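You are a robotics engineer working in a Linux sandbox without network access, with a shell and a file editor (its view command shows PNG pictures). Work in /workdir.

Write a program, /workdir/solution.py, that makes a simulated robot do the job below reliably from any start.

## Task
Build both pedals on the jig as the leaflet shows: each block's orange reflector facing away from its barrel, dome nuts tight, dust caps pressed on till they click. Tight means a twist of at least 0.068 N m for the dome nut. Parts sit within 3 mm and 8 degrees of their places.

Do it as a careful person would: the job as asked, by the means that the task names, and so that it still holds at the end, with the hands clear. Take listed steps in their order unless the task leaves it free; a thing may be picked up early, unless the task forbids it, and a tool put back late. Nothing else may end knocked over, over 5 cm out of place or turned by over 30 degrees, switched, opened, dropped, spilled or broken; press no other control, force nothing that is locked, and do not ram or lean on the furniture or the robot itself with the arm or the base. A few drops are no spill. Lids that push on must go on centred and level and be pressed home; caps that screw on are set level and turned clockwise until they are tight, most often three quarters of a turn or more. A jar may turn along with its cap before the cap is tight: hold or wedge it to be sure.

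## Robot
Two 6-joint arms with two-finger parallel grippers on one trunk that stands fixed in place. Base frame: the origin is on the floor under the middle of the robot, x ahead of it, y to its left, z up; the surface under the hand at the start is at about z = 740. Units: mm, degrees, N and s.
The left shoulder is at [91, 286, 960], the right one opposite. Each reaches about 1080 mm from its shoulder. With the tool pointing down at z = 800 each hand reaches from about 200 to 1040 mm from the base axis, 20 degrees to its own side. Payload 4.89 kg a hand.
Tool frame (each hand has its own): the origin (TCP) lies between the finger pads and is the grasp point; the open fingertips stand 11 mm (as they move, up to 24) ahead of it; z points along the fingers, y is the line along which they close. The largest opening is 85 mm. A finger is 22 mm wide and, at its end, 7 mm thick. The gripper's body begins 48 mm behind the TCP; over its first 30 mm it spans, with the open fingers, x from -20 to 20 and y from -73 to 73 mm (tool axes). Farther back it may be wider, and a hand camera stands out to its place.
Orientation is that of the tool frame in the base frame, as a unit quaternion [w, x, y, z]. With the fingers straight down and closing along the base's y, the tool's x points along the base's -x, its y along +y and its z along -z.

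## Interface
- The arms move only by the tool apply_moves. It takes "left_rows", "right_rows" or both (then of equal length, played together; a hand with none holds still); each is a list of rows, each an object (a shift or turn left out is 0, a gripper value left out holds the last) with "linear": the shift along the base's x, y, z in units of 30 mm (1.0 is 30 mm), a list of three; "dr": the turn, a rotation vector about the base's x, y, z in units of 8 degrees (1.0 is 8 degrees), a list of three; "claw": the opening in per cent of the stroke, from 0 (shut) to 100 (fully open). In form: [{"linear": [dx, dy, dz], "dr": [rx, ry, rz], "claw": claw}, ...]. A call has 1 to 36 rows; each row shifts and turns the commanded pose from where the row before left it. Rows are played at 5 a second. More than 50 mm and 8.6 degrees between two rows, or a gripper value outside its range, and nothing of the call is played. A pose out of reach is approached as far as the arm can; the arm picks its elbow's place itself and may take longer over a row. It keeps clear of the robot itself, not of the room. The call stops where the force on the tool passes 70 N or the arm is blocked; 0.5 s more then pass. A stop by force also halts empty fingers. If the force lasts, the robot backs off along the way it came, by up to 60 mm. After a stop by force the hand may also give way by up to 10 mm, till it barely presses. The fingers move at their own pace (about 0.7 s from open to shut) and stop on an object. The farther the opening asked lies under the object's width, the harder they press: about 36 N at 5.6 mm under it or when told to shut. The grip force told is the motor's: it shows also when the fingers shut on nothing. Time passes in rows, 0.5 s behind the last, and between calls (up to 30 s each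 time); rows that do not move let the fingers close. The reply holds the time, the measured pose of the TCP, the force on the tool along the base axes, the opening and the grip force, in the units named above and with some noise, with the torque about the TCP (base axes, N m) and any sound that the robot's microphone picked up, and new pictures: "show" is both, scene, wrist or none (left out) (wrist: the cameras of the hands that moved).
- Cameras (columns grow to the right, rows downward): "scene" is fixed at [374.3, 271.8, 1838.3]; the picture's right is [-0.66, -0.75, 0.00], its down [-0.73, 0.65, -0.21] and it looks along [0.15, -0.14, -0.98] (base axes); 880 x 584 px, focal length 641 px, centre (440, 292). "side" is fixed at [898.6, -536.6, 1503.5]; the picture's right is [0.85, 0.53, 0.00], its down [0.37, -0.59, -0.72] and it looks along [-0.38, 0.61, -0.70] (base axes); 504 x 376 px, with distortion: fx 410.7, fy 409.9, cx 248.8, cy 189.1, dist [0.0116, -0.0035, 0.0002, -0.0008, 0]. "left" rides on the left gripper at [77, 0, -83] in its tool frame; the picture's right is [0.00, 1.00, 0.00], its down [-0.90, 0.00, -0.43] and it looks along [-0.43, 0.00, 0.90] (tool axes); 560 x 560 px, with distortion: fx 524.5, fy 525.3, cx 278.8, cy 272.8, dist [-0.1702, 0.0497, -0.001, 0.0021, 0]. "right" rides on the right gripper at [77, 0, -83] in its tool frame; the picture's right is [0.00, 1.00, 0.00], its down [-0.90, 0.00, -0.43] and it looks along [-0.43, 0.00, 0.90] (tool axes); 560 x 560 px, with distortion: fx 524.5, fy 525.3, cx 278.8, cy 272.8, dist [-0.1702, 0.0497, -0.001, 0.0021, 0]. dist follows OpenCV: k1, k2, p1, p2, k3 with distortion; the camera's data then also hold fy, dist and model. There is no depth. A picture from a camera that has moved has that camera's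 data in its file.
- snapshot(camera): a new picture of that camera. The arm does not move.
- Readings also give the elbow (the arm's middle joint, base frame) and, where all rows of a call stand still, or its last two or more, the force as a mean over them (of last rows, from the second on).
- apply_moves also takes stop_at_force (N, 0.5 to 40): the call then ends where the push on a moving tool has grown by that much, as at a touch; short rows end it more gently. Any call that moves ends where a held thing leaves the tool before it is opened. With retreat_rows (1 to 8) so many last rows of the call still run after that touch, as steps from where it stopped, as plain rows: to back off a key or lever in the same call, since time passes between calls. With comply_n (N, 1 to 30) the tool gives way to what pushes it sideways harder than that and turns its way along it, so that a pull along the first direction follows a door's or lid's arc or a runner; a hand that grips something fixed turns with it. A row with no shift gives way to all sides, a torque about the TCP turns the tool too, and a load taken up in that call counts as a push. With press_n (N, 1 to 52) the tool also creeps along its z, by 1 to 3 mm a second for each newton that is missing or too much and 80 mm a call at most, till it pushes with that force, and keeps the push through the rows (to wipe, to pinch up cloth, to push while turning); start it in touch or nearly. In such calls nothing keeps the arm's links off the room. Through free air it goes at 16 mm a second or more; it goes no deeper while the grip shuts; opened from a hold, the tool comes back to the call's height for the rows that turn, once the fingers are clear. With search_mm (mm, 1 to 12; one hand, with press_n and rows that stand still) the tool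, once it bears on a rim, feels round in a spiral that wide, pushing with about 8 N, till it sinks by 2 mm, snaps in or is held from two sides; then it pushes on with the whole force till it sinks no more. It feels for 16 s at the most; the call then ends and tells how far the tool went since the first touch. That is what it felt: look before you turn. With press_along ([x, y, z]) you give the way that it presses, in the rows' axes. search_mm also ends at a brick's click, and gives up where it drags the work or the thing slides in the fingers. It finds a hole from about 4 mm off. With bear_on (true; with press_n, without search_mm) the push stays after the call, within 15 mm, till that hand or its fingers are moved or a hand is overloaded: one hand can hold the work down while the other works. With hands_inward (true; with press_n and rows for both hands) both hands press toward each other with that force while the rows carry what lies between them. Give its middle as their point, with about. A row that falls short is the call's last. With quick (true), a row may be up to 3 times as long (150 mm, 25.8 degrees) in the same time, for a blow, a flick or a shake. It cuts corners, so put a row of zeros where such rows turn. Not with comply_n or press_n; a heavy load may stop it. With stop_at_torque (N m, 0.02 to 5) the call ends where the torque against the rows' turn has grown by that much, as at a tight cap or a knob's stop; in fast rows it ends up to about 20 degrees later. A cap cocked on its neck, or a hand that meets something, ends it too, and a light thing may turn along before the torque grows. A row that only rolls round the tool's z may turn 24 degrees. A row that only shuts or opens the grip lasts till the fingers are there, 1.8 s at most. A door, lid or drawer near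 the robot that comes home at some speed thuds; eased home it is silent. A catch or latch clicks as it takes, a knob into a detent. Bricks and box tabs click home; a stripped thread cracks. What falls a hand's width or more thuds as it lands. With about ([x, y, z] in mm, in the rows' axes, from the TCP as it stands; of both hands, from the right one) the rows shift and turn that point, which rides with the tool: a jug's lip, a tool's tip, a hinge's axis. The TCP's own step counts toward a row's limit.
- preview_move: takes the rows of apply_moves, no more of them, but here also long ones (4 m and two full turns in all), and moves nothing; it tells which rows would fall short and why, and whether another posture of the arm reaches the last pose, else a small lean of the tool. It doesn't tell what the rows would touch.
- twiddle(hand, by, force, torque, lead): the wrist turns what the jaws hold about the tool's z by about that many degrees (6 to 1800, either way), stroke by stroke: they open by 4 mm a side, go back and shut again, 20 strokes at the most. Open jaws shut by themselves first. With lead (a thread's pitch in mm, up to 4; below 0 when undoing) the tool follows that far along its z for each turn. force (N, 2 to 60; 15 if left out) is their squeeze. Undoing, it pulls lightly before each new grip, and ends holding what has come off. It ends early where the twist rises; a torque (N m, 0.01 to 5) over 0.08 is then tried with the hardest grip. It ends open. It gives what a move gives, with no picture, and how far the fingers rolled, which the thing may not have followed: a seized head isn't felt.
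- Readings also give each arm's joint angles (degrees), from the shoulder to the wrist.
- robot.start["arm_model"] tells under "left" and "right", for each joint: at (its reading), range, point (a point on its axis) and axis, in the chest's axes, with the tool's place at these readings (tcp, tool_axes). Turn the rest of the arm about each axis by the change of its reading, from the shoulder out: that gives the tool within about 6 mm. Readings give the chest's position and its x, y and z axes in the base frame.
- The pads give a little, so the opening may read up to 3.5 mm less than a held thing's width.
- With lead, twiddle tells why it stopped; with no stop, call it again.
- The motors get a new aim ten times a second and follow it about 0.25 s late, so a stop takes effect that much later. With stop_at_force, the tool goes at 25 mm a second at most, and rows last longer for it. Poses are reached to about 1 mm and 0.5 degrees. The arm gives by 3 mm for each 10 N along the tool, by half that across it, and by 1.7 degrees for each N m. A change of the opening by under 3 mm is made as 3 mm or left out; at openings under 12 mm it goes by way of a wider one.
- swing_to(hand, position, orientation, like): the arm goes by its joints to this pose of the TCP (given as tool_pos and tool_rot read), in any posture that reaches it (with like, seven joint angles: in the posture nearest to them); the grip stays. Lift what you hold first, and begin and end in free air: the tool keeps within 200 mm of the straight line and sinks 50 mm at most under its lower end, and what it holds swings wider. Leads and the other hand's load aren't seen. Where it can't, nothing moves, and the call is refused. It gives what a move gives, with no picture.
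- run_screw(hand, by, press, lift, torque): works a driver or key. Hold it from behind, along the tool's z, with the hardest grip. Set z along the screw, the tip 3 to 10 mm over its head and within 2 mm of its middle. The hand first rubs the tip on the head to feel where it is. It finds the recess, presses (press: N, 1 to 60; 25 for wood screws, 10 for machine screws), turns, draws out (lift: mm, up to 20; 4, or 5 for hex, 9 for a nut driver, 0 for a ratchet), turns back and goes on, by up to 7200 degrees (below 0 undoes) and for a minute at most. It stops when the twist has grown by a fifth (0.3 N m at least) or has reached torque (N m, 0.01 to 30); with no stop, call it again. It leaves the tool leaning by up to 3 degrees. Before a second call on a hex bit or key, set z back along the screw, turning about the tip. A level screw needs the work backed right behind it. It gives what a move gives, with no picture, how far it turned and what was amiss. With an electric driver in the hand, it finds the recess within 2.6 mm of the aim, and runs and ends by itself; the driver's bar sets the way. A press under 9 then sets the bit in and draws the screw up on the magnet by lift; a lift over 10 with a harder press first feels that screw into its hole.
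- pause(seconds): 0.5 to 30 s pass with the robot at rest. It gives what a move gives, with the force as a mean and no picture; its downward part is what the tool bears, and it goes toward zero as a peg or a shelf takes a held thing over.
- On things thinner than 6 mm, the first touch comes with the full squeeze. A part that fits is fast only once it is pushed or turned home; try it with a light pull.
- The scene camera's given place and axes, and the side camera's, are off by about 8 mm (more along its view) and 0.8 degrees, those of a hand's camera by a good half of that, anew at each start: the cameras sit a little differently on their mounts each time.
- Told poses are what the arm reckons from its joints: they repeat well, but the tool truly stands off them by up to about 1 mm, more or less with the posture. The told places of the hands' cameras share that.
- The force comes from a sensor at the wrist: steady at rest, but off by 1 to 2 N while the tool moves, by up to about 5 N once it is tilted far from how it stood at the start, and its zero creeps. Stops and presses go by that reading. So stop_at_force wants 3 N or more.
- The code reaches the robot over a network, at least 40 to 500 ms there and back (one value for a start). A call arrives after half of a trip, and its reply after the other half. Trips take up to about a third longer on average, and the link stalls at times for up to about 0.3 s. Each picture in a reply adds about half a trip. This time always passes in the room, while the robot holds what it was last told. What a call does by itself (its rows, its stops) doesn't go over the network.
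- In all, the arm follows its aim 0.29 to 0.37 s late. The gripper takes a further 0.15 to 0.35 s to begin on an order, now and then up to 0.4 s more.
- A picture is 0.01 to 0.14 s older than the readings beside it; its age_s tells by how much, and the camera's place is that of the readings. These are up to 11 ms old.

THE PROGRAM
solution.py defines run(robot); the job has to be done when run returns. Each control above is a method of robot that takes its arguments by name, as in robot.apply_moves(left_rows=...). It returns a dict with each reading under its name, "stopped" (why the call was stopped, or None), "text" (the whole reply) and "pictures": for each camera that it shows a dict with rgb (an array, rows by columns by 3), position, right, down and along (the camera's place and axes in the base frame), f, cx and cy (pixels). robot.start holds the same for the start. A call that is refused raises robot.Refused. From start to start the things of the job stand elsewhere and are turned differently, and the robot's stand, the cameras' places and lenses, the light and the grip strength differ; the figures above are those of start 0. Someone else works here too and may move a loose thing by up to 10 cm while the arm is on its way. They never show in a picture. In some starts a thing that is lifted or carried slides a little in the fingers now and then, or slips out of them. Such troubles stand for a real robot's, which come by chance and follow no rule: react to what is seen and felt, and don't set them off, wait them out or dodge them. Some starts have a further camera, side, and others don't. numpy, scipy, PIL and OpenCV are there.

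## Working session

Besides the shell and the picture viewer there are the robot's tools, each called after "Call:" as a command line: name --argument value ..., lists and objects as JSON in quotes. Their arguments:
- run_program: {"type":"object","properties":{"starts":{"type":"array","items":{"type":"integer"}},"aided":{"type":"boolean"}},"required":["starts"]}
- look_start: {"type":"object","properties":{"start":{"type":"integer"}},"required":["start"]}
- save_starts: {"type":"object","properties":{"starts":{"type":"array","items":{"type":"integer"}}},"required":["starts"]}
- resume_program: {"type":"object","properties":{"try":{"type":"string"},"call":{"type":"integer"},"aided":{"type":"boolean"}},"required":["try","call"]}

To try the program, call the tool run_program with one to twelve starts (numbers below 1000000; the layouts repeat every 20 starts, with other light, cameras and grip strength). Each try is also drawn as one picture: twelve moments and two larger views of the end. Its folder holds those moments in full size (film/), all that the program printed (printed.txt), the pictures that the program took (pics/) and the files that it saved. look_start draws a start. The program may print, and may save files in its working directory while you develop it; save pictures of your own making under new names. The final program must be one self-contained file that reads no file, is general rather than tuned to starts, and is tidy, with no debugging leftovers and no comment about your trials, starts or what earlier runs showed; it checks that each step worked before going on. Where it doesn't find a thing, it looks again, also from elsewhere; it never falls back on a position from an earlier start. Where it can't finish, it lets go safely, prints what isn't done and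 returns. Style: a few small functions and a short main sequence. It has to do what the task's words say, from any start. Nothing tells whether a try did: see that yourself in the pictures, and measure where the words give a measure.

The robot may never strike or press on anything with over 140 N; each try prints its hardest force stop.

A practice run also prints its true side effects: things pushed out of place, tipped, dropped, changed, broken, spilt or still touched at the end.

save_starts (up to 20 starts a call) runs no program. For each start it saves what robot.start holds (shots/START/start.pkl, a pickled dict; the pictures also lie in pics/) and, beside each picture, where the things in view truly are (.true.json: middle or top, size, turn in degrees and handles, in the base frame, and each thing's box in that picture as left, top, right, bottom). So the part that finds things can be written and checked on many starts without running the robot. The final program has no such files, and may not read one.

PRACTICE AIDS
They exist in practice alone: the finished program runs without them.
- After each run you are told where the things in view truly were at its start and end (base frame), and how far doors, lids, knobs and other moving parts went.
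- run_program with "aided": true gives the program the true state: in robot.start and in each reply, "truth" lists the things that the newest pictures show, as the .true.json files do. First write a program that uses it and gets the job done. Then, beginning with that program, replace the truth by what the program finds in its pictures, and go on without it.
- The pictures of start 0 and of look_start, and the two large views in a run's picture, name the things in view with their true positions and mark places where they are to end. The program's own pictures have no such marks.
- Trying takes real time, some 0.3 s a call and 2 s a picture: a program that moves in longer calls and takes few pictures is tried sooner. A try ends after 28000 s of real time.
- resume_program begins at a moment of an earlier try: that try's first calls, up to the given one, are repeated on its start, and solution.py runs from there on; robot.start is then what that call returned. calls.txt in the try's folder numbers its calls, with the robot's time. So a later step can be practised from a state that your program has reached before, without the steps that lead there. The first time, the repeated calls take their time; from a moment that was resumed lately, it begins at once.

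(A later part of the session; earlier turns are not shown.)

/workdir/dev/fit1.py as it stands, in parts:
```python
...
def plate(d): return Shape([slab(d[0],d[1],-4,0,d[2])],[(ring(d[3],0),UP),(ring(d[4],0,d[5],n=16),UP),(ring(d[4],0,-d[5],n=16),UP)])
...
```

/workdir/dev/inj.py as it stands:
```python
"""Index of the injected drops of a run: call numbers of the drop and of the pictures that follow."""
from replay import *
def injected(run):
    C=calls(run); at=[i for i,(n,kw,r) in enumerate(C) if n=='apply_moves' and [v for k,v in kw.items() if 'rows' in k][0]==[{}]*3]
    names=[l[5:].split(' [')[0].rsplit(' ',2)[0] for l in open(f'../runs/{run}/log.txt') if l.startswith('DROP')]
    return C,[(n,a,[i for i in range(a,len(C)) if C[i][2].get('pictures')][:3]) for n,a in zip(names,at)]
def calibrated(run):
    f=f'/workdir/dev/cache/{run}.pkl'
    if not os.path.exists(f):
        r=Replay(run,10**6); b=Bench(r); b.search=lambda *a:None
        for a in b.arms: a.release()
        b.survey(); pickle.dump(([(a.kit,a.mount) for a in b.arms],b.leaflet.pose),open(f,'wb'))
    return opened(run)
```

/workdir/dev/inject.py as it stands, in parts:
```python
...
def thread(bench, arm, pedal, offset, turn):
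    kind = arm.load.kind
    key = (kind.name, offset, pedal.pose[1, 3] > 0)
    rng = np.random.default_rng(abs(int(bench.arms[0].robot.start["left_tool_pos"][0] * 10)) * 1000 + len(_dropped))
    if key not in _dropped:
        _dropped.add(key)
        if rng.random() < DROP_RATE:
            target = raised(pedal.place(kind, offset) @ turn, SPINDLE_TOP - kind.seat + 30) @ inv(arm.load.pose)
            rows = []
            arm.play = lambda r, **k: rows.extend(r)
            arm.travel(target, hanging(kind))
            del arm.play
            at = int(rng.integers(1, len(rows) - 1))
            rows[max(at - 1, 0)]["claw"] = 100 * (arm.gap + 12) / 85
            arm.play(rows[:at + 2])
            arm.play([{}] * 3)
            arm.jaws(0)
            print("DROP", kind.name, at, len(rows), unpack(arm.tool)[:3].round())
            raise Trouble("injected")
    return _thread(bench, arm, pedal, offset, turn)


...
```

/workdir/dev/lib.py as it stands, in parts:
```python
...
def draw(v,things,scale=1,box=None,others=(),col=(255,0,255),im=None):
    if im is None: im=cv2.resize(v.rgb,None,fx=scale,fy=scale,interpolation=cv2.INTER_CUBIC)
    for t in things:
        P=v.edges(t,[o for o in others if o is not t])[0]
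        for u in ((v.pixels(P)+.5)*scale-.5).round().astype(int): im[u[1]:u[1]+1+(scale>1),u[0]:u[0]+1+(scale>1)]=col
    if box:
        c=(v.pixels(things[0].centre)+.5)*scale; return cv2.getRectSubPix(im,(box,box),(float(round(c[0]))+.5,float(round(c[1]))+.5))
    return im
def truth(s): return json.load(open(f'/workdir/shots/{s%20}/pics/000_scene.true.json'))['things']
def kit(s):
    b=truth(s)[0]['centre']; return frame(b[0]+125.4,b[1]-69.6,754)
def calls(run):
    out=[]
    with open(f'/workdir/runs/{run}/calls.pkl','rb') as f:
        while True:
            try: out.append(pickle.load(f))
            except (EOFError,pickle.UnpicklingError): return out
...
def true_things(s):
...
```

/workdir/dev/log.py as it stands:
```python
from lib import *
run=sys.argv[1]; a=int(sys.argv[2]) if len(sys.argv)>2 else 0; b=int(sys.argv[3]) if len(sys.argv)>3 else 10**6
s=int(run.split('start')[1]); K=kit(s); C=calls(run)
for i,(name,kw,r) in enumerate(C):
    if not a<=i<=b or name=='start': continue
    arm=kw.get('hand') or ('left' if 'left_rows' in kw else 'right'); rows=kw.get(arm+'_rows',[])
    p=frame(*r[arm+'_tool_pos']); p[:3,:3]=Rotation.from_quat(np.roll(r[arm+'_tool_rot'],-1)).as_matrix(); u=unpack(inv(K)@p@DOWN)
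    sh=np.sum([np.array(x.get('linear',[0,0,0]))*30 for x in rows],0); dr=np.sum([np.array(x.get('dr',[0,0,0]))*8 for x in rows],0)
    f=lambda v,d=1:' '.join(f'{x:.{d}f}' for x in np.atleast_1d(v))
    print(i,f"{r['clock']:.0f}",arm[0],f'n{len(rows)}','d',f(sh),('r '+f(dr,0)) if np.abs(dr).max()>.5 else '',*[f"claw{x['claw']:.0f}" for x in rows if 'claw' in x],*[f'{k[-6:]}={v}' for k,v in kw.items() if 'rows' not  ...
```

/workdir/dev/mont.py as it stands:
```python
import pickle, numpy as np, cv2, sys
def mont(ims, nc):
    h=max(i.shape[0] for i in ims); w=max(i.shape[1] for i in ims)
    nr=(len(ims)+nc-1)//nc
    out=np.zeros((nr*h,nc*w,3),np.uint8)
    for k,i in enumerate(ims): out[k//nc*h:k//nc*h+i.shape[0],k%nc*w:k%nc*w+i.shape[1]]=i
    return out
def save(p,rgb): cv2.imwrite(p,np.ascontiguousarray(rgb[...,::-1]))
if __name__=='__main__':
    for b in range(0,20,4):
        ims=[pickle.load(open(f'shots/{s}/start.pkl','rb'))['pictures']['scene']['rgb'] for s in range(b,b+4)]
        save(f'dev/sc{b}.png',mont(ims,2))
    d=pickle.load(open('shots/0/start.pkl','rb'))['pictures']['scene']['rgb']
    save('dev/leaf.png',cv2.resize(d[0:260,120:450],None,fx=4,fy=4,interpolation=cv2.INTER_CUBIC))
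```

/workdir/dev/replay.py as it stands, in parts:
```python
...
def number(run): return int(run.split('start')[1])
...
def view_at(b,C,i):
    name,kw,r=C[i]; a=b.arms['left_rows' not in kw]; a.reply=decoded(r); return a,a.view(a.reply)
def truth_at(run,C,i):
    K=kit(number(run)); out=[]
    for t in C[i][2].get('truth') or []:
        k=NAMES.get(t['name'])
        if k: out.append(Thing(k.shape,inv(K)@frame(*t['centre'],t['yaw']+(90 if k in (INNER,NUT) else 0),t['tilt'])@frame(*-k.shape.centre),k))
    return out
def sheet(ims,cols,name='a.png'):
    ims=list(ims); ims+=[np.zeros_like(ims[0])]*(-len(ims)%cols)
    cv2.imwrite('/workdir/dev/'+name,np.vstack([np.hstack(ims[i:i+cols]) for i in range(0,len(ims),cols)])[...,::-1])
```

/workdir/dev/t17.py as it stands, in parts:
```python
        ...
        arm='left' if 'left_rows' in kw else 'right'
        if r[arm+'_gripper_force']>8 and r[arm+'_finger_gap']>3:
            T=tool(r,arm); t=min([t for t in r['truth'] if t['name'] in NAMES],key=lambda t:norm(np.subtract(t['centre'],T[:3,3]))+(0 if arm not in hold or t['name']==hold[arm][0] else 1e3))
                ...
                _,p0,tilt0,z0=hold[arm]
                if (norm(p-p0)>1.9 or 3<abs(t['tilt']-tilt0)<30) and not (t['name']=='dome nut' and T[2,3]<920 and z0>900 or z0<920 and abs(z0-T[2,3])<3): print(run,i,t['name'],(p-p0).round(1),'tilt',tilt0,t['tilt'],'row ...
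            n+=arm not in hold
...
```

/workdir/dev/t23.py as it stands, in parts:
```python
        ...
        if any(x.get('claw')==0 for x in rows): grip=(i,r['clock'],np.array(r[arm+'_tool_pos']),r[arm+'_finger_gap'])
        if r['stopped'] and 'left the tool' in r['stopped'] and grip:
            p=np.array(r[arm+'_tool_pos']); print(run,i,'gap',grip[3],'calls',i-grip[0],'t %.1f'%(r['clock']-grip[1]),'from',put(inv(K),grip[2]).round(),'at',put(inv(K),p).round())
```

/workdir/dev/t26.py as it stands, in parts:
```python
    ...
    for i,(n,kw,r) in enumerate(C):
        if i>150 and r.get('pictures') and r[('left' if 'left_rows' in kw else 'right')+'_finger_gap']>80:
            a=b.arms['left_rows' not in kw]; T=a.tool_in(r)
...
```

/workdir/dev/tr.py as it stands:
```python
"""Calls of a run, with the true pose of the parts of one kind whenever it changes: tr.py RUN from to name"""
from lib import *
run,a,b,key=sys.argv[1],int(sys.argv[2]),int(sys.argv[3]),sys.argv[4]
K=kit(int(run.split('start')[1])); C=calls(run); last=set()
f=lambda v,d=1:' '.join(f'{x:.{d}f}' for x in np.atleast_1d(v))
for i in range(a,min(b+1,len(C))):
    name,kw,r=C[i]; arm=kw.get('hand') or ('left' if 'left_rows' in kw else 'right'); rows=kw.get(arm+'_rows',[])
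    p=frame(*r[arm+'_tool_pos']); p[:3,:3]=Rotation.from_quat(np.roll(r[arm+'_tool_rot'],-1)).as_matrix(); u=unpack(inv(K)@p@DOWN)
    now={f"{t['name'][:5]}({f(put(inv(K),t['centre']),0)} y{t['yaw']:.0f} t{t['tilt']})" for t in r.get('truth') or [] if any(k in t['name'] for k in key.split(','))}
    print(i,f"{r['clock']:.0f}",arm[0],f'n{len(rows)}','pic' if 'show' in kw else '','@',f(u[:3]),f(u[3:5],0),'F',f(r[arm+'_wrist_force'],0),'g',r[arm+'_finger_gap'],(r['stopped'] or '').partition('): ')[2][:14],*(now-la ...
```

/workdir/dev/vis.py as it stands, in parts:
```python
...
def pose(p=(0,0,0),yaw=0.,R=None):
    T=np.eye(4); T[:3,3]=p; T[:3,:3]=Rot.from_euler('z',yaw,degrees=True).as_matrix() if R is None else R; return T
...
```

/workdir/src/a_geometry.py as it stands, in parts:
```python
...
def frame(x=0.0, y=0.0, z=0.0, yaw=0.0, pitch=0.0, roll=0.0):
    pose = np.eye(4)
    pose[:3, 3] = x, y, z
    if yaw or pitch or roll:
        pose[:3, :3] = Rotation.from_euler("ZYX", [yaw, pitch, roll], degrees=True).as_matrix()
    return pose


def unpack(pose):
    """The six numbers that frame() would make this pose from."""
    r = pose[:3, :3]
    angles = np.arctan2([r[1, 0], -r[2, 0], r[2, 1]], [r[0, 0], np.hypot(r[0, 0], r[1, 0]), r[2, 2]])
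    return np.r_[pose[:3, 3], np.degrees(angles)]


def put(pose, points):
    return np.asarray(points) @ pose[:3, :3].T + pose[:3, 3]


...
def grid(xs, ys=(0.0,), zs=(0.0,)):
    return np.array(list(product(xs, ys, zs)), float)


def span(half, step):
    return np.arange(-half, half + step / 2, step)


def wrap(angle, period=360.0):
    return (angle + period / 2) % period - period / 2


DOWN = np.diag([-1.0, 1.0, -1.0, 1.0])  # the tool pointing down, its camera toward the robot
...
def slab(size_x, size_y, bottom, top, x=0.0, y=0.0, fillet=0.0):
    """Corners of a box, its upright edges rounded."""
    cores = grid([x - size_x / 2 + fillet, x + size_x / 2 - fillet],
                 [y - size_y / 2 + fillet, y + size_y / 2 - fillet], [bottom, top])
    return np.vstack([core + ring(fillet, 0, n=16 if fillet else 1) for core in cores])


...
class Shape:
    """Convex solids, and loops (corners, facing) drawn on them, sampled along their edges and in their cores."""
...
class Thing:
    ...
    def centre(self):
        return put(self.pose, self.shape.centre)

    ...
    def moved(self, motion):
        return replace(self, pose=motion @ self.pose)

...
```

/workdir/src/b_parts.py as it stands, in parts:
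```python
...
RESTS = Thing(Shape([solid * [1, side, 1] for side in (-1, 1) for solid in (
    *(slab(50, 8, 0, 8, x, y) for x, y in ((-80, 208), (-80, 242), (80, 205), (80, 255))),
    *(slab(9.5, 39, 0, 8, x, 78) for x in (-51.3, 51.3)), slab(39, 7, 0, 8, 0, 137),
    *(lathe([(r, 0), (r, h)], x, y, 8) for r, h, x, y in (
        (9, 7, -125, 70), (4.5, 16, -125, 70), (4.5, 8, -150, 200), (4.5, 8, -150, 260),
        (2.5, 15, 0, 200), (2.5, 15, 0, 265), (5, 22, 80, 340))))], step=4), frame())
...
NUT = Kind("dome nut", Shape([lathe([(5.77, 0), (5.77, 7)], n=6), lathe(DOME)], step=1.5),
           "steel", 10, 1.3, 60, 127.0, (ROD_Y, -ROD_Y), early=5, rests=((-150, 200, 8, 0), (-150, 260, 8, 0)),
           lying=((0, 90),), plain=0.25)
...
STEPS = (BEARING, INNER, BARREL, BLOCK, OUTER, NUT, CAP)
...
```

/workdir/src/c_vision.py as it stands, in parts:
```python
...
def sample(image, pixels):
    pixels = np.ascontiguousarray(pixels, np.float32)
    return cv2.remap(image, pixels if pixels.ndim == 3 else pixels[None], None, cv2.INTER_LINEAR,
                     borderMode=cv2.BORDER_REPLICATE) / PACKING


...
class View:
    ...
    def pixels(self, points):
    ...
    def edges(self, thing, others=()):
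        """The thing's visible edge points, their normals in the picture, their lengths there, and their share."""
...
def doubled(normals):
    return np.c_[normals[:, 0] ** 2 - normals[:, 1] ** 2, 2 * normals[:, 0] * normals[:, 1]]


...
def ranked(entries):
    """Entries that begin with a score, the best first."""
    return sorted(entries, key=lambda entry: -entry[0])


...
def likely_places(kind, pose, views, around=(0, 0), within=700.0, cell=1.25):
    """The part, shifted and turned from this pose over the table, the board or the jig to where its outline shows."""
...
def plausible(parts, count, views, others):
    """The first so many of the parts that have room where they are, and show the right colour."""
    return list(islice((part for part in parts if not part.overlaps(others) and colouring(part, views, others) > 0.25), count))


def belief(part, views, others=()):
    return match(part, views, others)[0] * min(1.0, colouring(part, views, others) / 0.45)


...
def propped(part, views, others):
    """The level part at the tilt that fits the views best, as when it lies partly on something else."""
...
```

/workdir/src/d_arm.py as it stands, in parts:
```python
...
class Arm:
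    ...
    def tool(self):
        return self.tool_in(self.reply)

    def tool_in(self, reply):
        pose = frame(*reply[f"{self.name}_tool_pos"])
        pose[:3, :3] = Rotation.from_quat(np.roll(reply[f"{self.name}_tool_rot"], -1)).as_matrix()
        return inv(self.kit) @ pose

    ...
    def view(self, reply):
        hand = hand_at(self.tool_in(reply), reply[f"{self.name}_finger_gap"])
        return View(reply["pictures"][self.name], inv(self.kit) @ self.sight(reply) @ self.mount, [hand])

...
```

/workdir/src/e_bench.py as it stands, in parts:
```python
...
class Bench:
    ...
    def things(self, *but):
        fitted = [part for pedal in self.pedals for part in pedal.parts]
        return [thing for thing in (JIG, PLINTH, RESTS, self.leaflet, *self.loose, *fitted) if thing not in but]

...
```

```bash
cd /workdir/dev && cat > t32.py <<'E'
from lib import *
import re
for run in sys.argv[1:]:
    C=calls(run); K=kit(int(run.split('start')[1]))
    for i,(n,kw,r) in enumerate(C):
        st=r.get('stopped') if n!='start' else None
        if st and ('left the tool' in st or 'stop_at' not in str(kw.keys())):
            arm='left' if 'left_rows' in kw else 'right'
            # time since the grip
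            j=max(k for k in range(i) if any(x.get('claw')==0 for x in C[k][1].get(arm+'_rows',[])))
            print(run[-2:],i,round(r['clock']),arm[0],st[8:60],'| gripped',round(r['clock']-C[j][2]['clock'],1),'s before; gap',C[j][2][arm+'_finger_gap'],'F',C[j][2][arm+'_gripper_force'],put(inv(K),r[arm+'_tool_pos']).round())
E
python t32.py 013_start{60,61,62,63,66,68,69,71,72,76,77,79}
```

```text
62 101 226 l in row 1 (left hand): the held thing left the tool;  | gripped 2.1 s before; gap 67.6 F 38.4 [ 79. 228. 117.]
62 156 371 l in row 13 (left hand): the held thing left the tool; | gripped 4.9 s before; gap 21.3 F 38.8 [ -1.  74. 248.]
62 216 581 l in row 9 (left hand): the held thing left the tool;  | gripped 4.1 s before; gap 21.6 F 39.2 [ -1.  73. 247.]
62 394 1162 l in row 18 (left hand): the held thing left the tool; | gripped 5.7 s before; gap 23.7 F 38.5 [-62.  25. 245.]
62 615 1756 l in row 9 (left hand): the held thing left the tool;  | gripped 4.1 s before; gap 9.9 F 38.9 [-75. 151. 195.]
66 483 1762 l in row 11 (left hand): the held thing left the tool; | gripped 5.0 s before; gap 24.0 F 32.9 [-83.  19. 247.]
71 414 1257 r in row 10 (right hand): the held thing left the tool | gripped 4.5 s before; gap 23.9 F 43.7 [   0. -107.  246.]
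71 646 1931 l in row 11 (left hand): the held thing left the tool; | gripped 4.9 s before; gap 20.7 F 43.8 [ -2. 136. 200.]
76 179 438 l in row 8 (left hand): the held thing left the tool;  | gripped 4.3 s before; gap 23.9 F 40.0 [ -0. 105. 243.]
76 547 1540 r in row 22 (right hand): the held thing left the tool | gripped 7.2 s before; gap 11.7 F 39.8 [-156.  -58.  196.]
77 520 1590 l in row 6 (left hand): the held thing left the tool;  | gripped 3.9 s before; gap 23.9 F 39.8 [ 24. 273. 247.]
```

```bash
cd /workdir/dev && cat > t33.py <<'E'
from lib import *
for run in sys.argv[1:]:
    C=calls(run); K=kit(int(run.split('start')[1]))
    for i,(n,kw,r) in enumerate(C):
        if n=='start': continue
        arm='left' if 'left_rows' in kw else 'right'; st=r.get('stopped') or ''
        F=norm(r[arm+'_wrist_force'])
        if (st and 'left the tool' not in st and 'stop_at' not in str(kw.keys())) or ('70' in st) or (F>25 and r[arm+'_finger_gap']>3): print(run[-2:],i,round(r['clock']),arm[0],st[8:130],round(F),put(inv(K),r[arm+'_tool_pos']).round())
E
python t33.py 013_start{60,61,62,63,66,68,69,71,72,76,77,79}; ls ../runs/013_start62; tail -n 22 ../runs/013_start62/log.txt | cut -c1-140
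```

```text
62 742 2089 r in row 3 (right hand): the force on the tool passed its limit at 70 N (the readings are from after the stop); the commande 9 [ -58. -185.   32.]
calls.pkl
calls.txt
film
film.png
log.txt
pics
printed.txt
solution.py
    recheck dome nut 0.48 [0.4 0.  0. ]
TROUBLE the dome nut does not come up 2088.8
    examine dome nut [ -53. -179.] 0.53 ([-55.0, -175.0, 5.0], 90, False)
  aside dome nut [ -53. -169.    5.  -13.   -0.   90.]
    recheck dome nut 0.56 [-0.1 -0.1  0. ]
    examine dome nut [-145.    0.] 0.45 ([-148.0, 1.0, 6.0], 0, False)
    recheck dome nut 0.52 [ 0.2 -1.4  0. ]
    on dome nut (0, 0) 0.5 [0.2 0.6]
  seated dome nut right 2210.9 0.17 [ -0.4 -75.1   4.1]
    recheck dome nut 0.32 [ 0.5 -0.6 -0. ]
    on dome nut (0, 0) 1.0 [ 0.3 -0. ]
  seated dome nut right 2241.3 0.23 [ -0.5 -75.2   3.2]
    recheck dust cap 0.85 [-0.   0.4 -0.1]
    on dust cap (0, 0) -0.6 [0.3 0.2]
  seated dust cap left 2291.2 0.73 [-0.2 74.8 -0.6]
    recheck dust cap 0.86 [ 0.5 -0.2 -0.1]
    on dust cap (0, 0) -0.8 [0.6 0.3]
  seated dust cap right 2342.7 0.8 [  0.  -75.1   3.2]
  reflector 1.3
  reflector 0.4
  reflector 0.2
  reflector -1.9
```

```bash
cd /workdir/dev && python log.py 013_start62 712 760 | cut -c1-210; python tr.py 013_start62 700 760 dome | grep dome | cut -c1-200
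```

```text
712 1998 r n29 d 104.4 -60.3 -0.2 r -0 -0 223 | @ -65.0 -183.6 260.2 162.8 -0.1 -0.1 F -0.7 0.5 0.1 Tz -0.01 g 85.3 0.1  
713 1999 r n1 d 0.0 0.0 0.0  show=wrist | @ -65.1 -183.4 260.4 162.8 -0.0 -0.1 F -0.6 0.5 -0.1 Tz 0.0 g 85.3 0.1  
714 2010 r n24 d -63.6 -2.9 -65.6 r -0 0 -163 | @ -128.8 -185.5 195.0 -0.3 0.1 -0.3 F 0.3 1.1 0.2 Tz 0.0 g 85.3 0.1  
715 2011 r n1 d 0.0 0.0 0.0  show=wrist | @ -128.8 -185.5 195.1 -0.3 0.1 -0.3 F 0.2 1.0 -0.1 Tz 0.0 g 85.3 0.1  
716 2016 r n18 d 104.9 -61.6 -0.3 r 1 0 120 | @ -23.8 -248.2 194.9 120.0 -0.1 0.2 F -0.6 1.1 0.1 Tz -0.01 g 85.3 0.0  
717 2016 r n1 d 0.0 0.0 0.0  show=wrist | @ -23.9 -248.2 194.8 120.0 -0.1 0.2 F -0.4 0.9 -0.1 Tz 0.0 g 85.3 0.0  
718 2024 r n34 d 0.3 122.3 -0.0 r -1 -0 -240 | @ -23.3 -126.1 194.5 -120.0 0.2 -0.1 F -0.6 0.5 0.4 Tz 0.0 g 85.3 0.1  
719 2025 r n1 d 0.0 0.0 0.0  show=wrist | @ -23.2 -126.2 194.5 -120.0 0.2 -0.1 F -0.6 0.3 0.2 Tz 0.0 g 85.3 0.1  
720 2034 r n29 d -37.0 -66.3 -59.7 r 11 -23 192 | @ -59.9 -193.1 135.1 73.0 -22.5 0.3 F -0.3 1.8 0.0 Tz -0.02 g 85.3 0.1  
721 2035 r n1 d 0.0 0.0 0.0  show=wrist | @ -59.8 -193.0 135.3 73.1 -22.5 0.1 F -0.4 1.9 -0.3 Tz -0.04 g 85.3 0.2  
722 2037 r n1 d 0.0 0.0 0.0  claw28 | @ -59.8 -193.0 135.4 73.1 -22.5 0.1 F -0.3 2.1 -0.3 Tz -0.02 g 23.7 0.1  
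723 2038 r n1 d -0.4 0.5 0.0  | @ -59.8 -193.0 135.4 73.1 -22.5 0.1 F -0.5 1.8 -0.3 Tz -0.03 g 23.7 0.1  
724 2043 r n23 d -0.4 0.5 -112.1  _force=5.0 | @ -59.8 -193.0 26.6 73.1 -22.6 -0.1 F -0.8 1.7 1.6 Tz -0.04 g 23.7 0.2 stopped in row 23 (right hand): the force on the tool changed by as much as was asked; the c
725 2044 r n1 d 0.0 0.0 0.0  claw0 | @ -59.9 -193.0 27.1 73.1 -22.6 -0.1 F -1.3 1.7 1.3 Tz -0.06 g 11.7 38.9  
726 2046 r n5 d 0.0 0.0 20.0  _force=10 | @ -59.3 -192.9 30.6 73.2 -22.8 -0.4 F -0.6 1.1 2.6 Tz -0.02 g 0.0 31.1 stopped in row 3 (right hand): the force on the tool changed by as much as was asked; the command
727 2047 r n1 d 0.0 0.0 0.0  claw10 | @ -59.9 -193.1 30.5 73.1 -22.8 -0.5 F -0.7 0.1 3.5 Tz -0.06 g 8.1 0.1  
728 2050 r n8 d 0.0 0.0 155.3  | @ -60.7 -192.4 185.3 73.2 -22.8 -0.4 F -0.1 2.1 -0.4 Tz -0.06 g 8.1 0.0  
729 2051 r n1 d 0.0 0.0 0.0  claw100 | @ -60.8 -192.6 184.4 73.2 -22.8 -0.4 F -0.2 2.4 -0.4 Tz -0.05 g 85.3 0.1  
730 2054 r n12 d -67.5 6.4 10.4 r -14 20 -72 | @ -127.0 -186.5 194.7 -0.5 0.1 -0.0 F 0.6 0.9 0.8 Tz -0.01 g 85.3 0.1  
731 2055 r n1 d 0.0 0.0 0.0  show=wrist | @ -126.9 -186.5 194.8 -0.5 0.1 -0.0 F 0.5 0.8 0.7 Tz -0.01 g 85.3 0.0  
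732 2060 r n18 d 103.5 -60.5 -0.0 r 0 -0 120 | @ -23.2 -247.7 194.6 120.1 -0.1 0.3 F -0.9 1.1 0.1 Tz 0.0 g 85.3 0.1  
733 2060 r n1 d 0.0 0.0 0.0  show=wrist | @ -23.3 -247.6 194.6 120.0 -0.1 0.3 F -0.7 1.0 0.3 Tz 0.0 g 85.3 0.2  
734 2068 r n34 d 0.2 121.8 0.2 r -1 -1 -240 | @ -23.0 -124.8 195.3 -120.3 0.0 -0.3 F -0.6 0.2 0.1 Tz 0.0 g 85.3 0.0  
735 2069 r n1 d 0.0 0.0 0.0  show=wrist | @ -22.9 -125.0 195.4 -120.1 0.0 -0.3 F -0.7 0.3 -0.1 Tz 0.0 g 85.3 0.0  
736 2077 r n26 d -34.5 -59.8 -60.6 r 7 -24 177 | @ -57.4 -185.0 135.2 58.2 -22.5 0.1 F -0.5 1.6 1.0 Tz -0.06 g 85.3 0.0  
737 2078 r n1 d 0.0 0.0 0.0  show=wrist | @ -57.2 -184.9 134.9 58.2 -22.4 0.2 F -0.6 1.8 0.7 Tz -0.07 g 85.3 0.1  
738 2080 r n1 d 0.0 0.0 0.0  claw28 | @ -57.2 -184.9 134.9 58.2 -22.4 0.2 F -0.4 1.8 0.5 Tz -0.06 g 23.9 0.1  
739 2081 r n1 d -0.2 0.1 0.0  | @ -57.2 -184.9 134.9 58.2 -22.4 0.2 F -0.4 1.7 0.4 Tz -0.06 g 23.9 0.2  
740 2086 r n23 d -0.2 0.1 -111.8  _force=5.0 | @ -57.7 -185.0 26.5 58.2 -22.7 -0.1 F -0.5 1.7 2.0 Tz -0.06 g 23.9 0.1 stopped in row 23 (right hand): the force on the tool changed by as much as was asked; the c
741 2088 r n1 d 0.0 0.0 0.0  claw0 | @ -57.9 -185.4 28.3 58.1 -22.7 -0.2 F -1.8 0.1 4.4 Tz -0.09 g 10.4 38.9  
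742 2089 r n5 d 0.0 0.0 20.0  _force=10 | @ -58.4 -184.8 32.4 58.3 -22.9 -0.1 F -3.2 0.8 8.5 Tz -0.04 g 0.0 30.9 stopped in row 3 (right hand): the force on the tool passed its limit at 70 N (the readings are f
743 2090 r n1 d 0.0 0.0 0.0  claw10 | @ -58.5 -184.9 32.5 58.2 -22.7 -0.1 F -0.2 1.9 0.1 Tz -0.07 g 8.1 0.0  
744 2093 r n8 d 0.0 0.0 153.3  | @ -58.6 -185.2 182.6 58.2 -22.7 -0.1 F -0.1 2.3 -0.2 Tz -0.09 g 8.1 0.0  
745 2095 r n1 d 0.0 0.0 0.0  claw100 | @ -58.6 -185.1 182.7 58.2 -22.7 -0.1 F 0.0 2.3 -0.2 Tz -0.08 g 85.3 0.0  
746 2097 r n10 d -65.4 6.0 12.1 r -11 21 -58 | @ -123.5 -178.9 194.8 -0.2 0.0 0.1 F 0.2 0.8 0.2 Tz 0.0 g 85.3 0.1  
747 2098 r n1 d 0.0 0.0 0.0  show=wrist | @ -123.5 -179.0 194.7 -0.2 0.0 0.1 F 0.3 0.6 0.1 Tz -0.01 g 85.3 0.1  
748 2103 r n18 d 104.4 -61.0 0.1 r -0 -0 120 | @ -20.5 -239.6 194.7 120.1 -0.2 -0.3 F -0.3 0.9 0.3 Tz 0.0 g 85.3 0.1  
749 2103 r n1 d 0.0 0.0 0.0  show=wrist | @ -20.5 -239.5 194.9 120.0 -0.2 -0.4 F -0.2 1.0 0.4 Tz 0.01 g 85.3 0.0  
750 2111 r n34 d 1.7 120.7 -0.1 r 0 2 -240 | @ -17.7 -118.1 194.8 -120.0 0.2 0.3 F -0.4 0.8 -0.1 Tz 0.0 g 85.3 0.1  
751 2112 r n1 d 0.0 0.0 0.0  show=wrist | @ -17.7 -118.3 194.9 -120.0 0.2 0.3 F -0.5 0.9 0.2 Tz 0.0 g 85.3 0.1  
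752 2122 r n30 d -39.0 -63.6 -60.1 r 18 -13 196 | @ -56.4 -182.6 134.8 76.8 -22.8 -0.1 F -0.4 1.7 0.1 Tz -0.04 g 85.3 0.0  
753 2122 r n1 d 0.0 0.0 0.0  show=wrist | @ -56.4 -182.6 134.9 76.7 -22.7 -0.1 F -0.5 1.8 -0.1 Tz -0.04 g 85.3 0.2  
754 2124 r n1 d 0.0 0.0 0.0  claw28 | @ -56.4 -182.6 134.9 76.7 -22.7 -0.1 F -0.4 1.9 0.1 Tz -0.04 g 24.4 0.0  
755 2125 r n1 d -0.3 0.7 0.0  | @ -56.4 -182.6 134.9 76.7 -22.7 -0.1 F -0.6 1.9 0.1 Tz -0.05 g 24.4 0.1  
756 2131 r n23 d -0.3 0.7 -111.6  _force=5.0 | @ -56.5 -182.5 26.5 77.1 -22.0 0.2 F -0.7 2.3 1.2 Tz -0.04 g 24.4 0.1 stopped in row 23 (right hand): the force on the tool changed by as much as was asked; the co
757 2132 r n1 d 0.0 0.0 0.0  claw0 | @ -56.4 -182.5 26.8 77.1 -22.0 0.2 F 0.0 2.4 1.5 Tz -0.05 g 11.7 39.3  
758 2134 r n5 d 0.0 0.0 20.0  _force=10 | @ -56.9 -182.6 46.2 77.1 -22.0 0.2 F -0.4 1.9 -0.1 Tz -0.06 g 11.7 38.8  
759 2139 r n21 d -106.0 182.4 86.4 r -60 -47 89 | @ -163.8 0.4 132.3 179.4 44.8 -0.5 F -0.8 1.3 2.1 Tz -0.09 g 11.7 38.7  
760 2140 r n4 d 0.9 -0.6 -74.7  | @ -162.8 0.1 58.0 179.8 44.9 0.2 F -0.6 1.1 2.2 Tz -0.08 g 11.7 38.9  
700 1961 r n1  @ -134.3 -182.5 196.0 7 -0 F -1 1 0 g 8.1  dome (-1 43 139 y-150 t0) dome (-0 105 139 y-91 t0) dome (-58 -185 5 y-18 t90)
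725 2044 r n1  @ -59.9 -193.0 27.1 73 -23 F -1 2 1 g 11.7  dome (-58 -185 5 y-17 t90)
726 2046 r n5  @ -59.3 -192.9 30.6 73 -23 F -1 1 3 g 0.0 the force on t dome (-54 -179 5 y-31 t90)
727 2047 r n1  @ -59.9 -193.1 30.5 73 -23 F -1 0 4 g 8.1  dome (-52 -179 6 y-31 t90)
728 2050 r n8  @ -60.7 -192.4 185.3 73 -23 F -0 2 -0 g 8.1  dome (-54 -179 5 y-31 t90)
741 2088 r n1  @ -57.9 -185.4 28.3 58 -23 F -2 0 4 g 10.4  dome (-53 -179 5 y-29 t90)
742 2089 r n5  @ -58.4 -184.8 32.4 58 -23 F -3 1 8 g 0.0 the force on t dome (-55 -175 5 y-11 t90)
743 2090 r n1  @ -58.5 -184.9 32.5 58 -23 F -0 2 0 g 8.1  dome (-55 -175 5 y-13 t90)
758 2134 r n5  @ -56.9 -182.6 46.2 77 -22 F -0 2 -0 g 11.7  dome (-55 -175 24 y-13 t90)
759 2139 r n21  @ -163.8 0.4 132.3 179 45 F -1 1 2 g 11.7  dome (-146 1 117 y118 t23)
760 2140 r n4  @ -162.8 0.1 58.0 180 45 F -1 1 2 g 11.7  dome (-145 -0 43 y118 t23)
```

```bash
cd /workdir/dev && cat > t34.py <<'E'
"""Failed grips of a run: the calls round each."""
from lib import *
import re
f=lambda v,d=1:' '.join(f'{x:.{d}f}' for x in np.atleast_1d(v))
for run in sys.argv[1:]:
    C=calls(run); K=kit(int(run.split('start')[1])); clocks=np.array([c[2]['clock'] for c in C])
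    for l in open(f'../runs/{run}/log.txt'):
        if l.startswith('TROUBLE') and any(k in l for k in ('fingers','come up')):
            i=int(np.argmin(abs(clocks-float(l.split()[-1])))); name=l.split()[2]
            print(run[-2:],l.strip()[8:])
            for j in range(i-(2 if 'come up' in l else 1 if 'not in' in l else 0),i+1):
                _,kw,r=C[j]; arm='left' if 'left_rows' in kw else 'right'
                p=frame(*r[arm+'_tool_pos']); p[:3,:3]=Rotation.from_quat(np.roll(r[arm+'_tool_rot'],-1)).as_matrix(); u=unpack(inv(K)@p@DOWN)
                T=[t for t in r.get('truth') or [] if name in t['name'] and norm(put(inv(K),t['centre'])-u[:3])<70]
                print('   ',j,'@',f(u[:3]),f(u[3:],0),'F',f(r[arm+'_wrist_force'],0),'g',r[arm+'_finger_gap'],'STOP' if r['stopped'] else '',*[f"({f(put(inv(K),t['centre']))} y{t['yaw']:.0f} t{t['tilt']})" for t in T])
E
python t34.py 013_start{66,69,71,76,77}
```

```text
66 the block is not in the fingers 942.6
    314 @ 109.5 38.3 23.7 60 1 -0 F -1 0 1 g 80.1  (113.6 44.6 12.0 y-120 t90)
    315 @ 109.5 38.1 24.6 60 1 -0 F -0 -0 4 g 68.7  (113.6 44.6 12.0 y-120 t90)
66 the block is not in the fingers 1010.8
    329 @ 110.2 38.7 23.9 -121 -0 0 F -0 0 1 g 80.4  (113.6 44.6 12.0 y-120 t90)
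    330 @ 110.1 38.7 24.5 -121 -0 0 F 0 -0 3 g 69.3  (113.6 44.6 12.0 y-120 t90)
69 the barrel is in the way of the fingers 479.4
    185 @ 93.9 282.4 29.2 -52 -44 -21 F 1 -1 1 g 30.0 STOP (105.6 246.6 18.0 y-155 t102)
69 the barrel is in the way of the fingers 545.8
    198 @ 95.3 282.6 29.3 127 43 20 F 3 -2 0 g 30.4 STOP (105.6 245.6 18.0 y-156 t102)
69 the barrel is in the way of the fingers 611.0
    211 @ 95.1 282.5 29.2 -54 -43 -20 F 2 -1 2 g 30.0 STOP (105.6 245.6 18.0 y-156 t102)
69 the barrel is in the way of the fingers 678.6
    224 @ 95.4 282.3 29.2 126 43 21 F 3 -1 1 g 30.4 STOP (105.6 245.6 18.0 y-156 t102)
71 the block does not come up 1404.3
    439 @ -133.4 -61.9 25.9 -2 -45 -0 F 1 -1 3 g 38.4  (-98.4 -63.4 22.0 y-93 t106)
    440 @ -134.4 -67.6 26.3 -2 -45 -2 F -2 -18 7 g 22.8  (-98.4 -69.4 23.0 y-92 t107)
    441 @ -134.5 -67.9 26.4 -2 -45 -2 F 0 -2 4 g 22.4 STOP (-98.4 -69.4 23.0 y-92 t107)
76 the dome nut is not in the fingers 1643.7
    575 @ -41.5 -154.2 26.1 76 -30 -0 F 0 1 2 g 27.6 STOP
    576 @ -41.6 -154.7 27.2 76 -30 -0 F 1 -0 4 g 8.3 
76 the dome nut is not in the fingers 1700.4
    592 @ -37.9 -154.4 27.3 -96 30 -1 F 0 1 1 g 26.8 STOP
    593 @ -38.1 -154.6 27.8 -96 30 -1 F -1 1 2 g 8.1 
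76 the dome nut is not in the fingers 1755.4
    609 @ -35.4 -144.6 31.8 88 -0 -0 F 1 -1 1 g 27.3 STOP
    610 @ -35.7 -144.5 33.8 89 -0 -0 F 0 -1 4 g 0.0 
76 the dome nut is not in the fingers 1862.5
    639 @ -150.6 -201.4 34.8 -54 -0 -0 F 0 2 1 g 24.4 
    640 @ -150.5 -201.4 36.1 -54 -0 -0 F 0 2 4 g 0.0 
76 the dome nut is not in the fingers 1997.5
    676 @ -150.4 -261.6 34.3 -8 -0 0 F -0 1 1 g 23.7 
    677 @ -150.2 -260.3 33.5 -8 0 0 F 0 4 1 g 3.9 
76 the dome nut is not in the fingers 2264.9
    755 @ -150.4 199.4 32.4 -7 0 0 F -0 1 1 g 23.7 
    756 @ -150.3 199.9 32.6 -7 0 0 F 0 3 1 g 3.9 
77 the block is in the way of the fingers 1311.7
    442 @ -150.2 -5.7 46.6 58 -45 -0 F 2 -0 0 g 38.8 STOP (-147.4 -36.4 12.0 y148 t90)
77 the dome nut is not in the fingers 2258.4
    768 @ -71.5 -109.0 25.6 16 -22 0 F 1 0 1 g 24.4 STOP (-57.4 -105.4 6.0 y-52 t0)
    769 @ -72.7 -108.8 30.4 16 -23 -0 F -4 -1 10 g 0.0  (-54.4 -104.4 6.0 y-58 t0)
77 the dome nut is not in the fingers 2310.3
    784 @ -70.8 -102.3 28.4 172 23 -0 F 1 0 0 g 23.7 STOP (-54.4 -104.4 6.0 y-58 t0)
    785 @ -71.5 -101.7 30.8 172 23 -0 F -1 1 5 g 0.0  (-53.4 -104.4 6.0 y-59 t0)
77 the dome nut is not in the fingers 2427.3
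    817 @ -151.7 -199.3 34.2 -8 0 0 F -0 -1 2 g 23.7 
    818 @ -151.8 -199.6 35.5 -8 0 0 F -0 -2 4 g 0.0 
77 the dome nut is not in the fingers 3568.6
    1179 @ -151.5 -259.9 34.1 7 -0 -0 F 1 -2 -0 g 23.9 
    1180 @ -151.6 -259.8 35.3 7 -0 0 F -1 -1 4 g 0.0 
77 the dome nut is not in the fingers 4133.6
    1357 @ -151.0 261.0 32.4 6 0 -0 F -1 2 0 g 23.9 
    1358 @ -150.8 259.7 32.2 6 0 0 F 0 -2 0 g 4.1 
```

```bash
cd /workdir/dev && grep -A14 -m1 "1540" ../runs/013_start76/log.txt | cut -c1-110; cat > t35.py <<'E'
from inj import *
IMS=[]
for s,rng,pt in ((76,(560,612),(-37,-137,5)),(77,(755,786),(-56,-105,5))):
    run=f'013_start{s}'; b,C=calibrated(run)
    I=[i for i in range(*rng) if C[i][2].get('pictures')]
    for i in I[:12][::2][:6]:
        a,v=view_at(b,C,i); IMS.append(draw(v,[Thing(NUT.shape,frame(*pt[:2]))][:0] or [Thing(Shape([slab(.1,.1,0,.1)]),frame(*pt))],2,200))
    IMS+=[IMS[0]*0]*(-len(IMS)%6)
sheet(IMS,6)
E
timeout 550 python t35.py
```

```text
TROUBLE stopped in row 22 (right hand): the held thing left the tool; the commanded pose is now the measured o
    examine dome nut [-142.  -60.] 0.09 ([-198.0, -56.0, -9.0], 90, False)
    examine dome nut [ -37. -138.] 0.48 ([-37.0, -137.0, 5.0], 90, False)
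  aside dome nut [ -44. -135.    5.   76.   -0.   90.]
    recheck dome nut 0.72 [-0.1 -0.4  0. ]
TROUBLE the dome nut is not in the fingers 1643.7
    examine dome nut [ -37. -137.] 0.37 ([-37.0, -137.0, 5.0], 90, False)
  aside dome nut [ -43. -136.    5.   85.    0.   90.]
    recheck dome nut 0.57 [-0.4 -0.5  0. ]
TROUBLE the dome nut is not in the fingers 1700.4
    examine dome nut [ -37. -137.] 0.29 ([-35.0, -136.0, 5.0], 90, False)
  aside dome nut [ -42. -136.    5.   89.    0.   90.]
    recheck dome nut 0.65 [-0. -1.  0.]
TROUBLE the dome nut is not in the fingers 1755.4
    examine dome nut [ -35. -136.] 0.21 ([-36.0, -137.0, 5.0], 90, False)
```

View /workdir/dev/a.png

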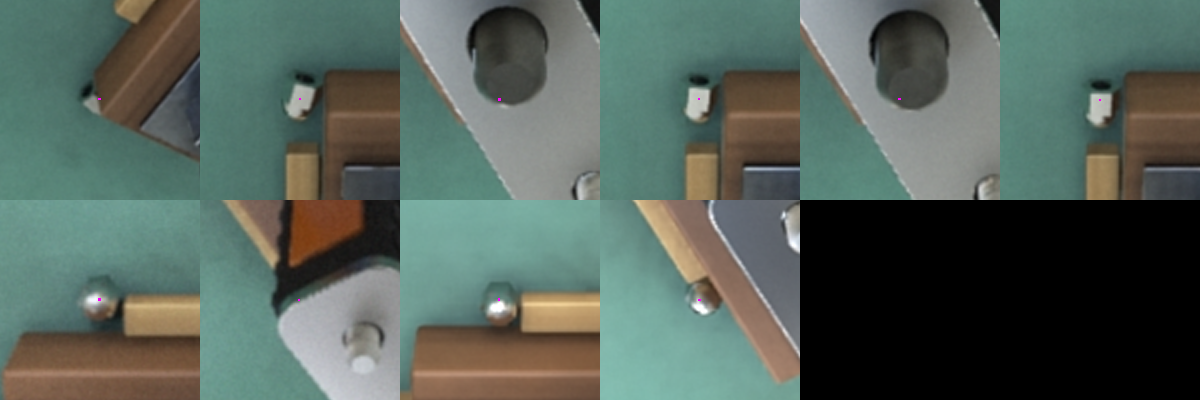

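```bash
cd /workdir/dev && cat > cases.py <<'E'
"""The injected drops of run 013, with views and truth."""
from inj import *
KINDS={k.name:k for k in STEPS}
def case(run,n,a,pics):
    b,C=calibrated(run); kind=KINDS[n]; K=kit(number(run))
    V=[view_at(b,C,i)[1] for i in pics]
    T=[]
    for i in list(range(0,60))[:0]+pics+[a]:
        for t in truth_at(run,C,i):
            if not any(u.kind is t.kind and norm(u.centre-t.centre)<5 for u in T): T.append(t)
    S=true_things(number(run))
    mine=[t for t in T if t.kind is kind and not any(s.kind is kind and norm(s.centre-t.centre)<4 for s in S) and not (abs(t.centre[0])<5 and t.centre[2]>40 and t.pose[2,2]>.99)]
    b.loose=[t for t in T if t not in mine and abs(t.pose[2,2])>.99]
    point=V and b.arms[0].tool[:3,3]
    arm='left' if 'left_rows' in C[a][1] else 'right'; point=put(inv(K),C[a][2][arm+'_tool_pos'])
    return b,V,kind,mine,point
def cases(names,starts=(60,61,62,63,66,68,69,71,72,76,77,79)):
    for s in starts:
        run=f'013_start{s}'; C,D=injected(run)
        for n,a,pics in D:
            if any(k in n for k in names) and len(pics)==3: yield (s,a),case(run,n,a,pics)
E
cat > t36.py <<'E'
from cases import *
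for key,(b,V,kind,mine,point) in cases(['inner']):
    t0=time.time(); others=b.things(RESTS); region=dict(around=point[:2],within=130)
    tr=mine[0] if mine else None
    print(key,point.round(),tr and (tr.centre.round(),round(np.degrees(np.arccos(tr.pose[2,2])))),flush=True)
    if key[0] not in (60,61,79,66): continue
    out=[]
    for p,r in [(90,0)]+list(product((-45,0,45),range(0,181,45))):
        t=Thing(kind.shape,frame(0,0,0,0,p,r)); pose=frame(*-t.centre[:2],-t.bottom)@t.pose
        for part in plausible(likely_places(kind,pose,V,**region),2,V,others):
            q=propped(part,V,others); out.append((belief(q,V,others),p,r,(part.centre-tr.centre).round(),(q.centre-tr.centre).round(),round(np.degrees(np.arccos(q.pose[2,2])))))
    for o in ranked(out)[:4]: print('    ',round(o[0],2),*o[1:])
    print('    ',round(time.time()-t0),'s')
E
timeout 570 python t36.py
```

```text
(60, 139) [  60. -192.  259.] (array([ 134., -228.,   29.]), 77)
     0.76 90 0 [ -3.   0. -16.] [ 1. -0. -1.] 77
     0.53 -45 90 [22. 18. -6.] [31. 10. -7.] 91
     0.52 45 135 [-16.  -5.  10.] [-2. -0. -5.] 100
     0.44 -45 90 [22. 75. -6.] [23. 74. -9.] 89
     64 s
(61, 128) [  40. -153.  258.] (array([  43., -228.,   46.]), 47)
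     0.5 0 90 [85. 10. -2.] [88.  0.  2.] 88
     0.42 0 0 [ 97.  -1. -16.] [103. -14. -42.] 7
     0.4 45 90 [63. -2. -9.] [ 66.  19. -10.] 83
     0.4 0 180 [103. 170. -16.] [113. 166. -42.] 157
     63 s
(66, 120) [ 38. 152. 259.] NoneTraceback (most recent call last):
  File "/workdir/dev/t36.py", line 11, in <module>
    q=propped(part,V,others); out.append((belief(q,V,others),p,r,(part.centre-tr.centre).round(),(q.centre-tr.centre).round(),round(np.degrees(np.arccos(q.pose[2,2])))))
                                                                              ^^^^^^^^^
AttributeError: 'NoneType' object has no attribute 'centre'
```

```bash
cd /workdir/dev && cat > t37.py <<'E'
from cases import *
def match2(thing, views, shifts, blur, every):
    total, length = np.zeros(len(shifts)), 1e-9
    for view in views:
        points, normals, lengths, share = view.edges(thing)
        if share:
            points, normals, lengths = points[::every], normals[::every], lengths[::every]
            grain = sample(view.grain(blur), view.pixels(points + shifts[:, None]))
            total += (grain * doubled(normals) * lengths[:, None]).sum((1, 2)); length += lengths.sum()
    return total/length
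def tumbled(kind,views,around,blur,step=20):
    shifts=grid(span(102,6),span(102,6)); found=[]
    for p in span(80,step):
        for r,yaw in product(np.linspace(0,180,int(180/step*np.cos(np.radians(p)))+1),range(0,360,step)):
            t=Thing(kind.shape,frame(0,0,0,yaw,p,r),kind); t=t.moved(frame(*around-t.centre[:2],-t.bottom))
            s=match2(t,views,shifts,blur,4); found.append((s.max(),t.moved(frame(*shifts[s.argmax()]))))
    return ranked(found)
for key,(b,V,kind,mine,point) in cases(['inner'],(60,61,79)):
    others=b.things(RESTS); tr=mine[0] if mine else None
    print(key,point.round(),tr and (tr.centre.round(),round(np.degrees(np.arccos(tr.pose[2,2])))),flush=True)
    for blur in (5,):
        t0=time.time(); F=tumbled(kind,V,point[:2],blur); t1=time.time()-t0
        P=plausible([t for _,t in F],1000,V,others)
        print('  blur',blur,round(t1),'s; near truth ranks',[i for i,(s,t) in enumerate(F) if norm(t.centre-tr.centre)<14][:6],[i for i,t in enumerate(P) if norm(t.centre-tr.centre)<14][:6],'top',round(F[0][0],2),(F[0][1].centre).round())
        out=[(belief(q,V,others),i,(q.centre-tr.centre).round(),round(np.degrees(np.arccos(q.pose[2,2])))) for i,t in enumerate(P[:12]) for q in [propped(t,V,others)]]
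        for o in ranked(out)[:3]: print('    ',round(o[0],2),*o[1:])
E
timeout 570 python t37.py
```

```text
(60, 139) [  60. -192.  259.] (array([ 134., -228.,   29.]), 77)
  blur 5 22 s; near truth ranks [0, 1, 2, 3, 7, 11] [0, 1, 2, 3, 6, 10] top 0.41 [ 138. -228.   33.]
     0.76 3 [ 1. -0. -1.] 77
     0.76 10 [ 1. -0. -1.] 77
     0.76 5 [ 1. -0. -1.] 77
(61, 128) [  40. -153.  258.] (array([  43., -228.,   46.]), 47)
  blur 5 23 s; near truth ranks [0, 1, 3, 4, 14, 16] [0, 1, 3, 4, 12, 44] top 0.37 [  46. -231.   42.]
     0.8 1 [-0. -0.  2.] 47
     0.8 0 [-0. -0.  2.] 47
     0.8 3 [-0. -0.  2.] 47
(79, 140) [ -0.  75. 259.] (array([ 42., 212.,  39.]), 94)
  blur 5 23 s; near truth ranks [] [] top 0.32 [ 84. 117.  10.]
     0.32 2 [  59. -225.  -42.] 86
     0.32 3 [  59. -225.  -43.] 86
     0.31 1 [ 48. -96. -46.] 102
```

```bash
cd /workdir/dev && for s in 62 66 68 69 71; do echo -n "$s: "; grep reflector ../runs/013_start$s/log.txt | awk '{printf "%s ", $2}'; echo; done; cat > t38.py <<'E'
"""Yaw of the seated blocks, relative to the inner plate under them, whenever it changes."""
from lib import *
for run in sys.argv[1:]:
    C=calls(run); K=kit(int(run.split('start')[1])); last={}; plate={}; out=[]
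    for i,(n,kw,r) in enumerate(C):
        T=[(t,put(inv(K),t['centre'])) for t in r.get('truth') or []]
        for t,p in T:
            if 'inner' in t['name'] and abs(p[0])<3 and abs(abs(p[1])-75)<3 and p[2]<95: plate[p[1]>0]=wrap(t['yaw']+90,180)
        for t,p in T:
            if 'block' in t['name'] and abs(p[0])<12 and abs(p[2]-87)<2 and (p[1]>0) in plate:
                key=int(round(p[1]/31)); y=wrap(t['yaw'],90); 
                if key not in last or abs(last[key]-y)>2.5: out.append(f"{i}:{key}={y:.0f}/{plate[p[1]>0]:.0f}"); last[key]=y
    print(run[-2:],*out)
E
python t38.py 013_start{62,66,68,69,71}; grep -n "seated" ../runs/013_start62/log.txt | tail -12 | cut -c1-80
```

```text
62: -0.3 0.1 0.7 -0.7 -1.0 0.2 0.7 -0.3 1.3 0.4 0.2 -1.9 
66: 1.2 -0.6 1.0 -0.7 0.8 -0.4 1.0 -0.9 1.0 -0.8 0.2 -1.2 
68: 0.2 0.1 -0.0 0.7 -0.1 0.5 0.4 0.9 -0.0 -1.3 0.5 -0.1 
69: 0.4 0.2 0.9 -0.5 5.2 -0.6 0.6 0.5 -0.0 -1.1 -0.4 0.8 -0.2 
71: 0.3 -0.3 1.4 -0.6 -0.4 0.2 1.2 -1.3 0.1 0.4 -0.1 -1.5 
62 358:3=-1/-1 417:1=-1/-1 438:-1=6/5 501:-3=5/5 682:3=8/0 883:-1=-2/-2 883:-3=-3/-2
66 304:3=0/0 509:1=-1/-1 532:-1=-1/-1 573:-3=-1/-1
68 214:3=-1/-1 264:1=-1/-1 285:-1=0/0 308:-3=-1/0
69 310:3=-3/0 333:1=0/0 353:-1=1/-2 374:-3=0/-1 400:3=20/-1 467:3=1/-1 575:3=-5/0 575:1=-5/0
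71 282:3=0/0 355:1=0/0 377:-1=1/3 483:-1=8/5 484:-3=4/5 560:1=3/1 737:-3=-3/-2 737:-1=0/-2
53:  seated block left 1079.6 0.41 [-0.3 75.2 -1.1]
65:  seated block left 1250.7 0.54 [ 0.3 76.  -0.9]
69:  seated block right 1294.6 0.71 [ -0.3 -75.    4.4]
82:  seated block right 1469.9 0.59 [ -0.2 -75.    4.9]
93:  seated outer plate left 1588.3 0.87 [-0.1 75.  -0.3]
100:  seated outer plate right 1703.4 0.81 [ -0.  -75.2   4.5]
114:  seated dome nut left 1905.7 0.27 [-0.2 75.2 -0.3]
117:  seated dome nut left 1936.3 0.34 [-0.2 74.9 -0.6]
136:  seated dome nut right 2210.9 0.17 [ -0.4 -75.1   4.1]
139:  seated dome nut right 2241.3 0.23 [ -0.5 -75.2   3.2]
142:  seated dust cap left 2291.2 0.73 [-0.2 74.8 -0.6]
145:  seated dust cap right 2342.7 0.8 [  0.  -75.1   3.2]
```

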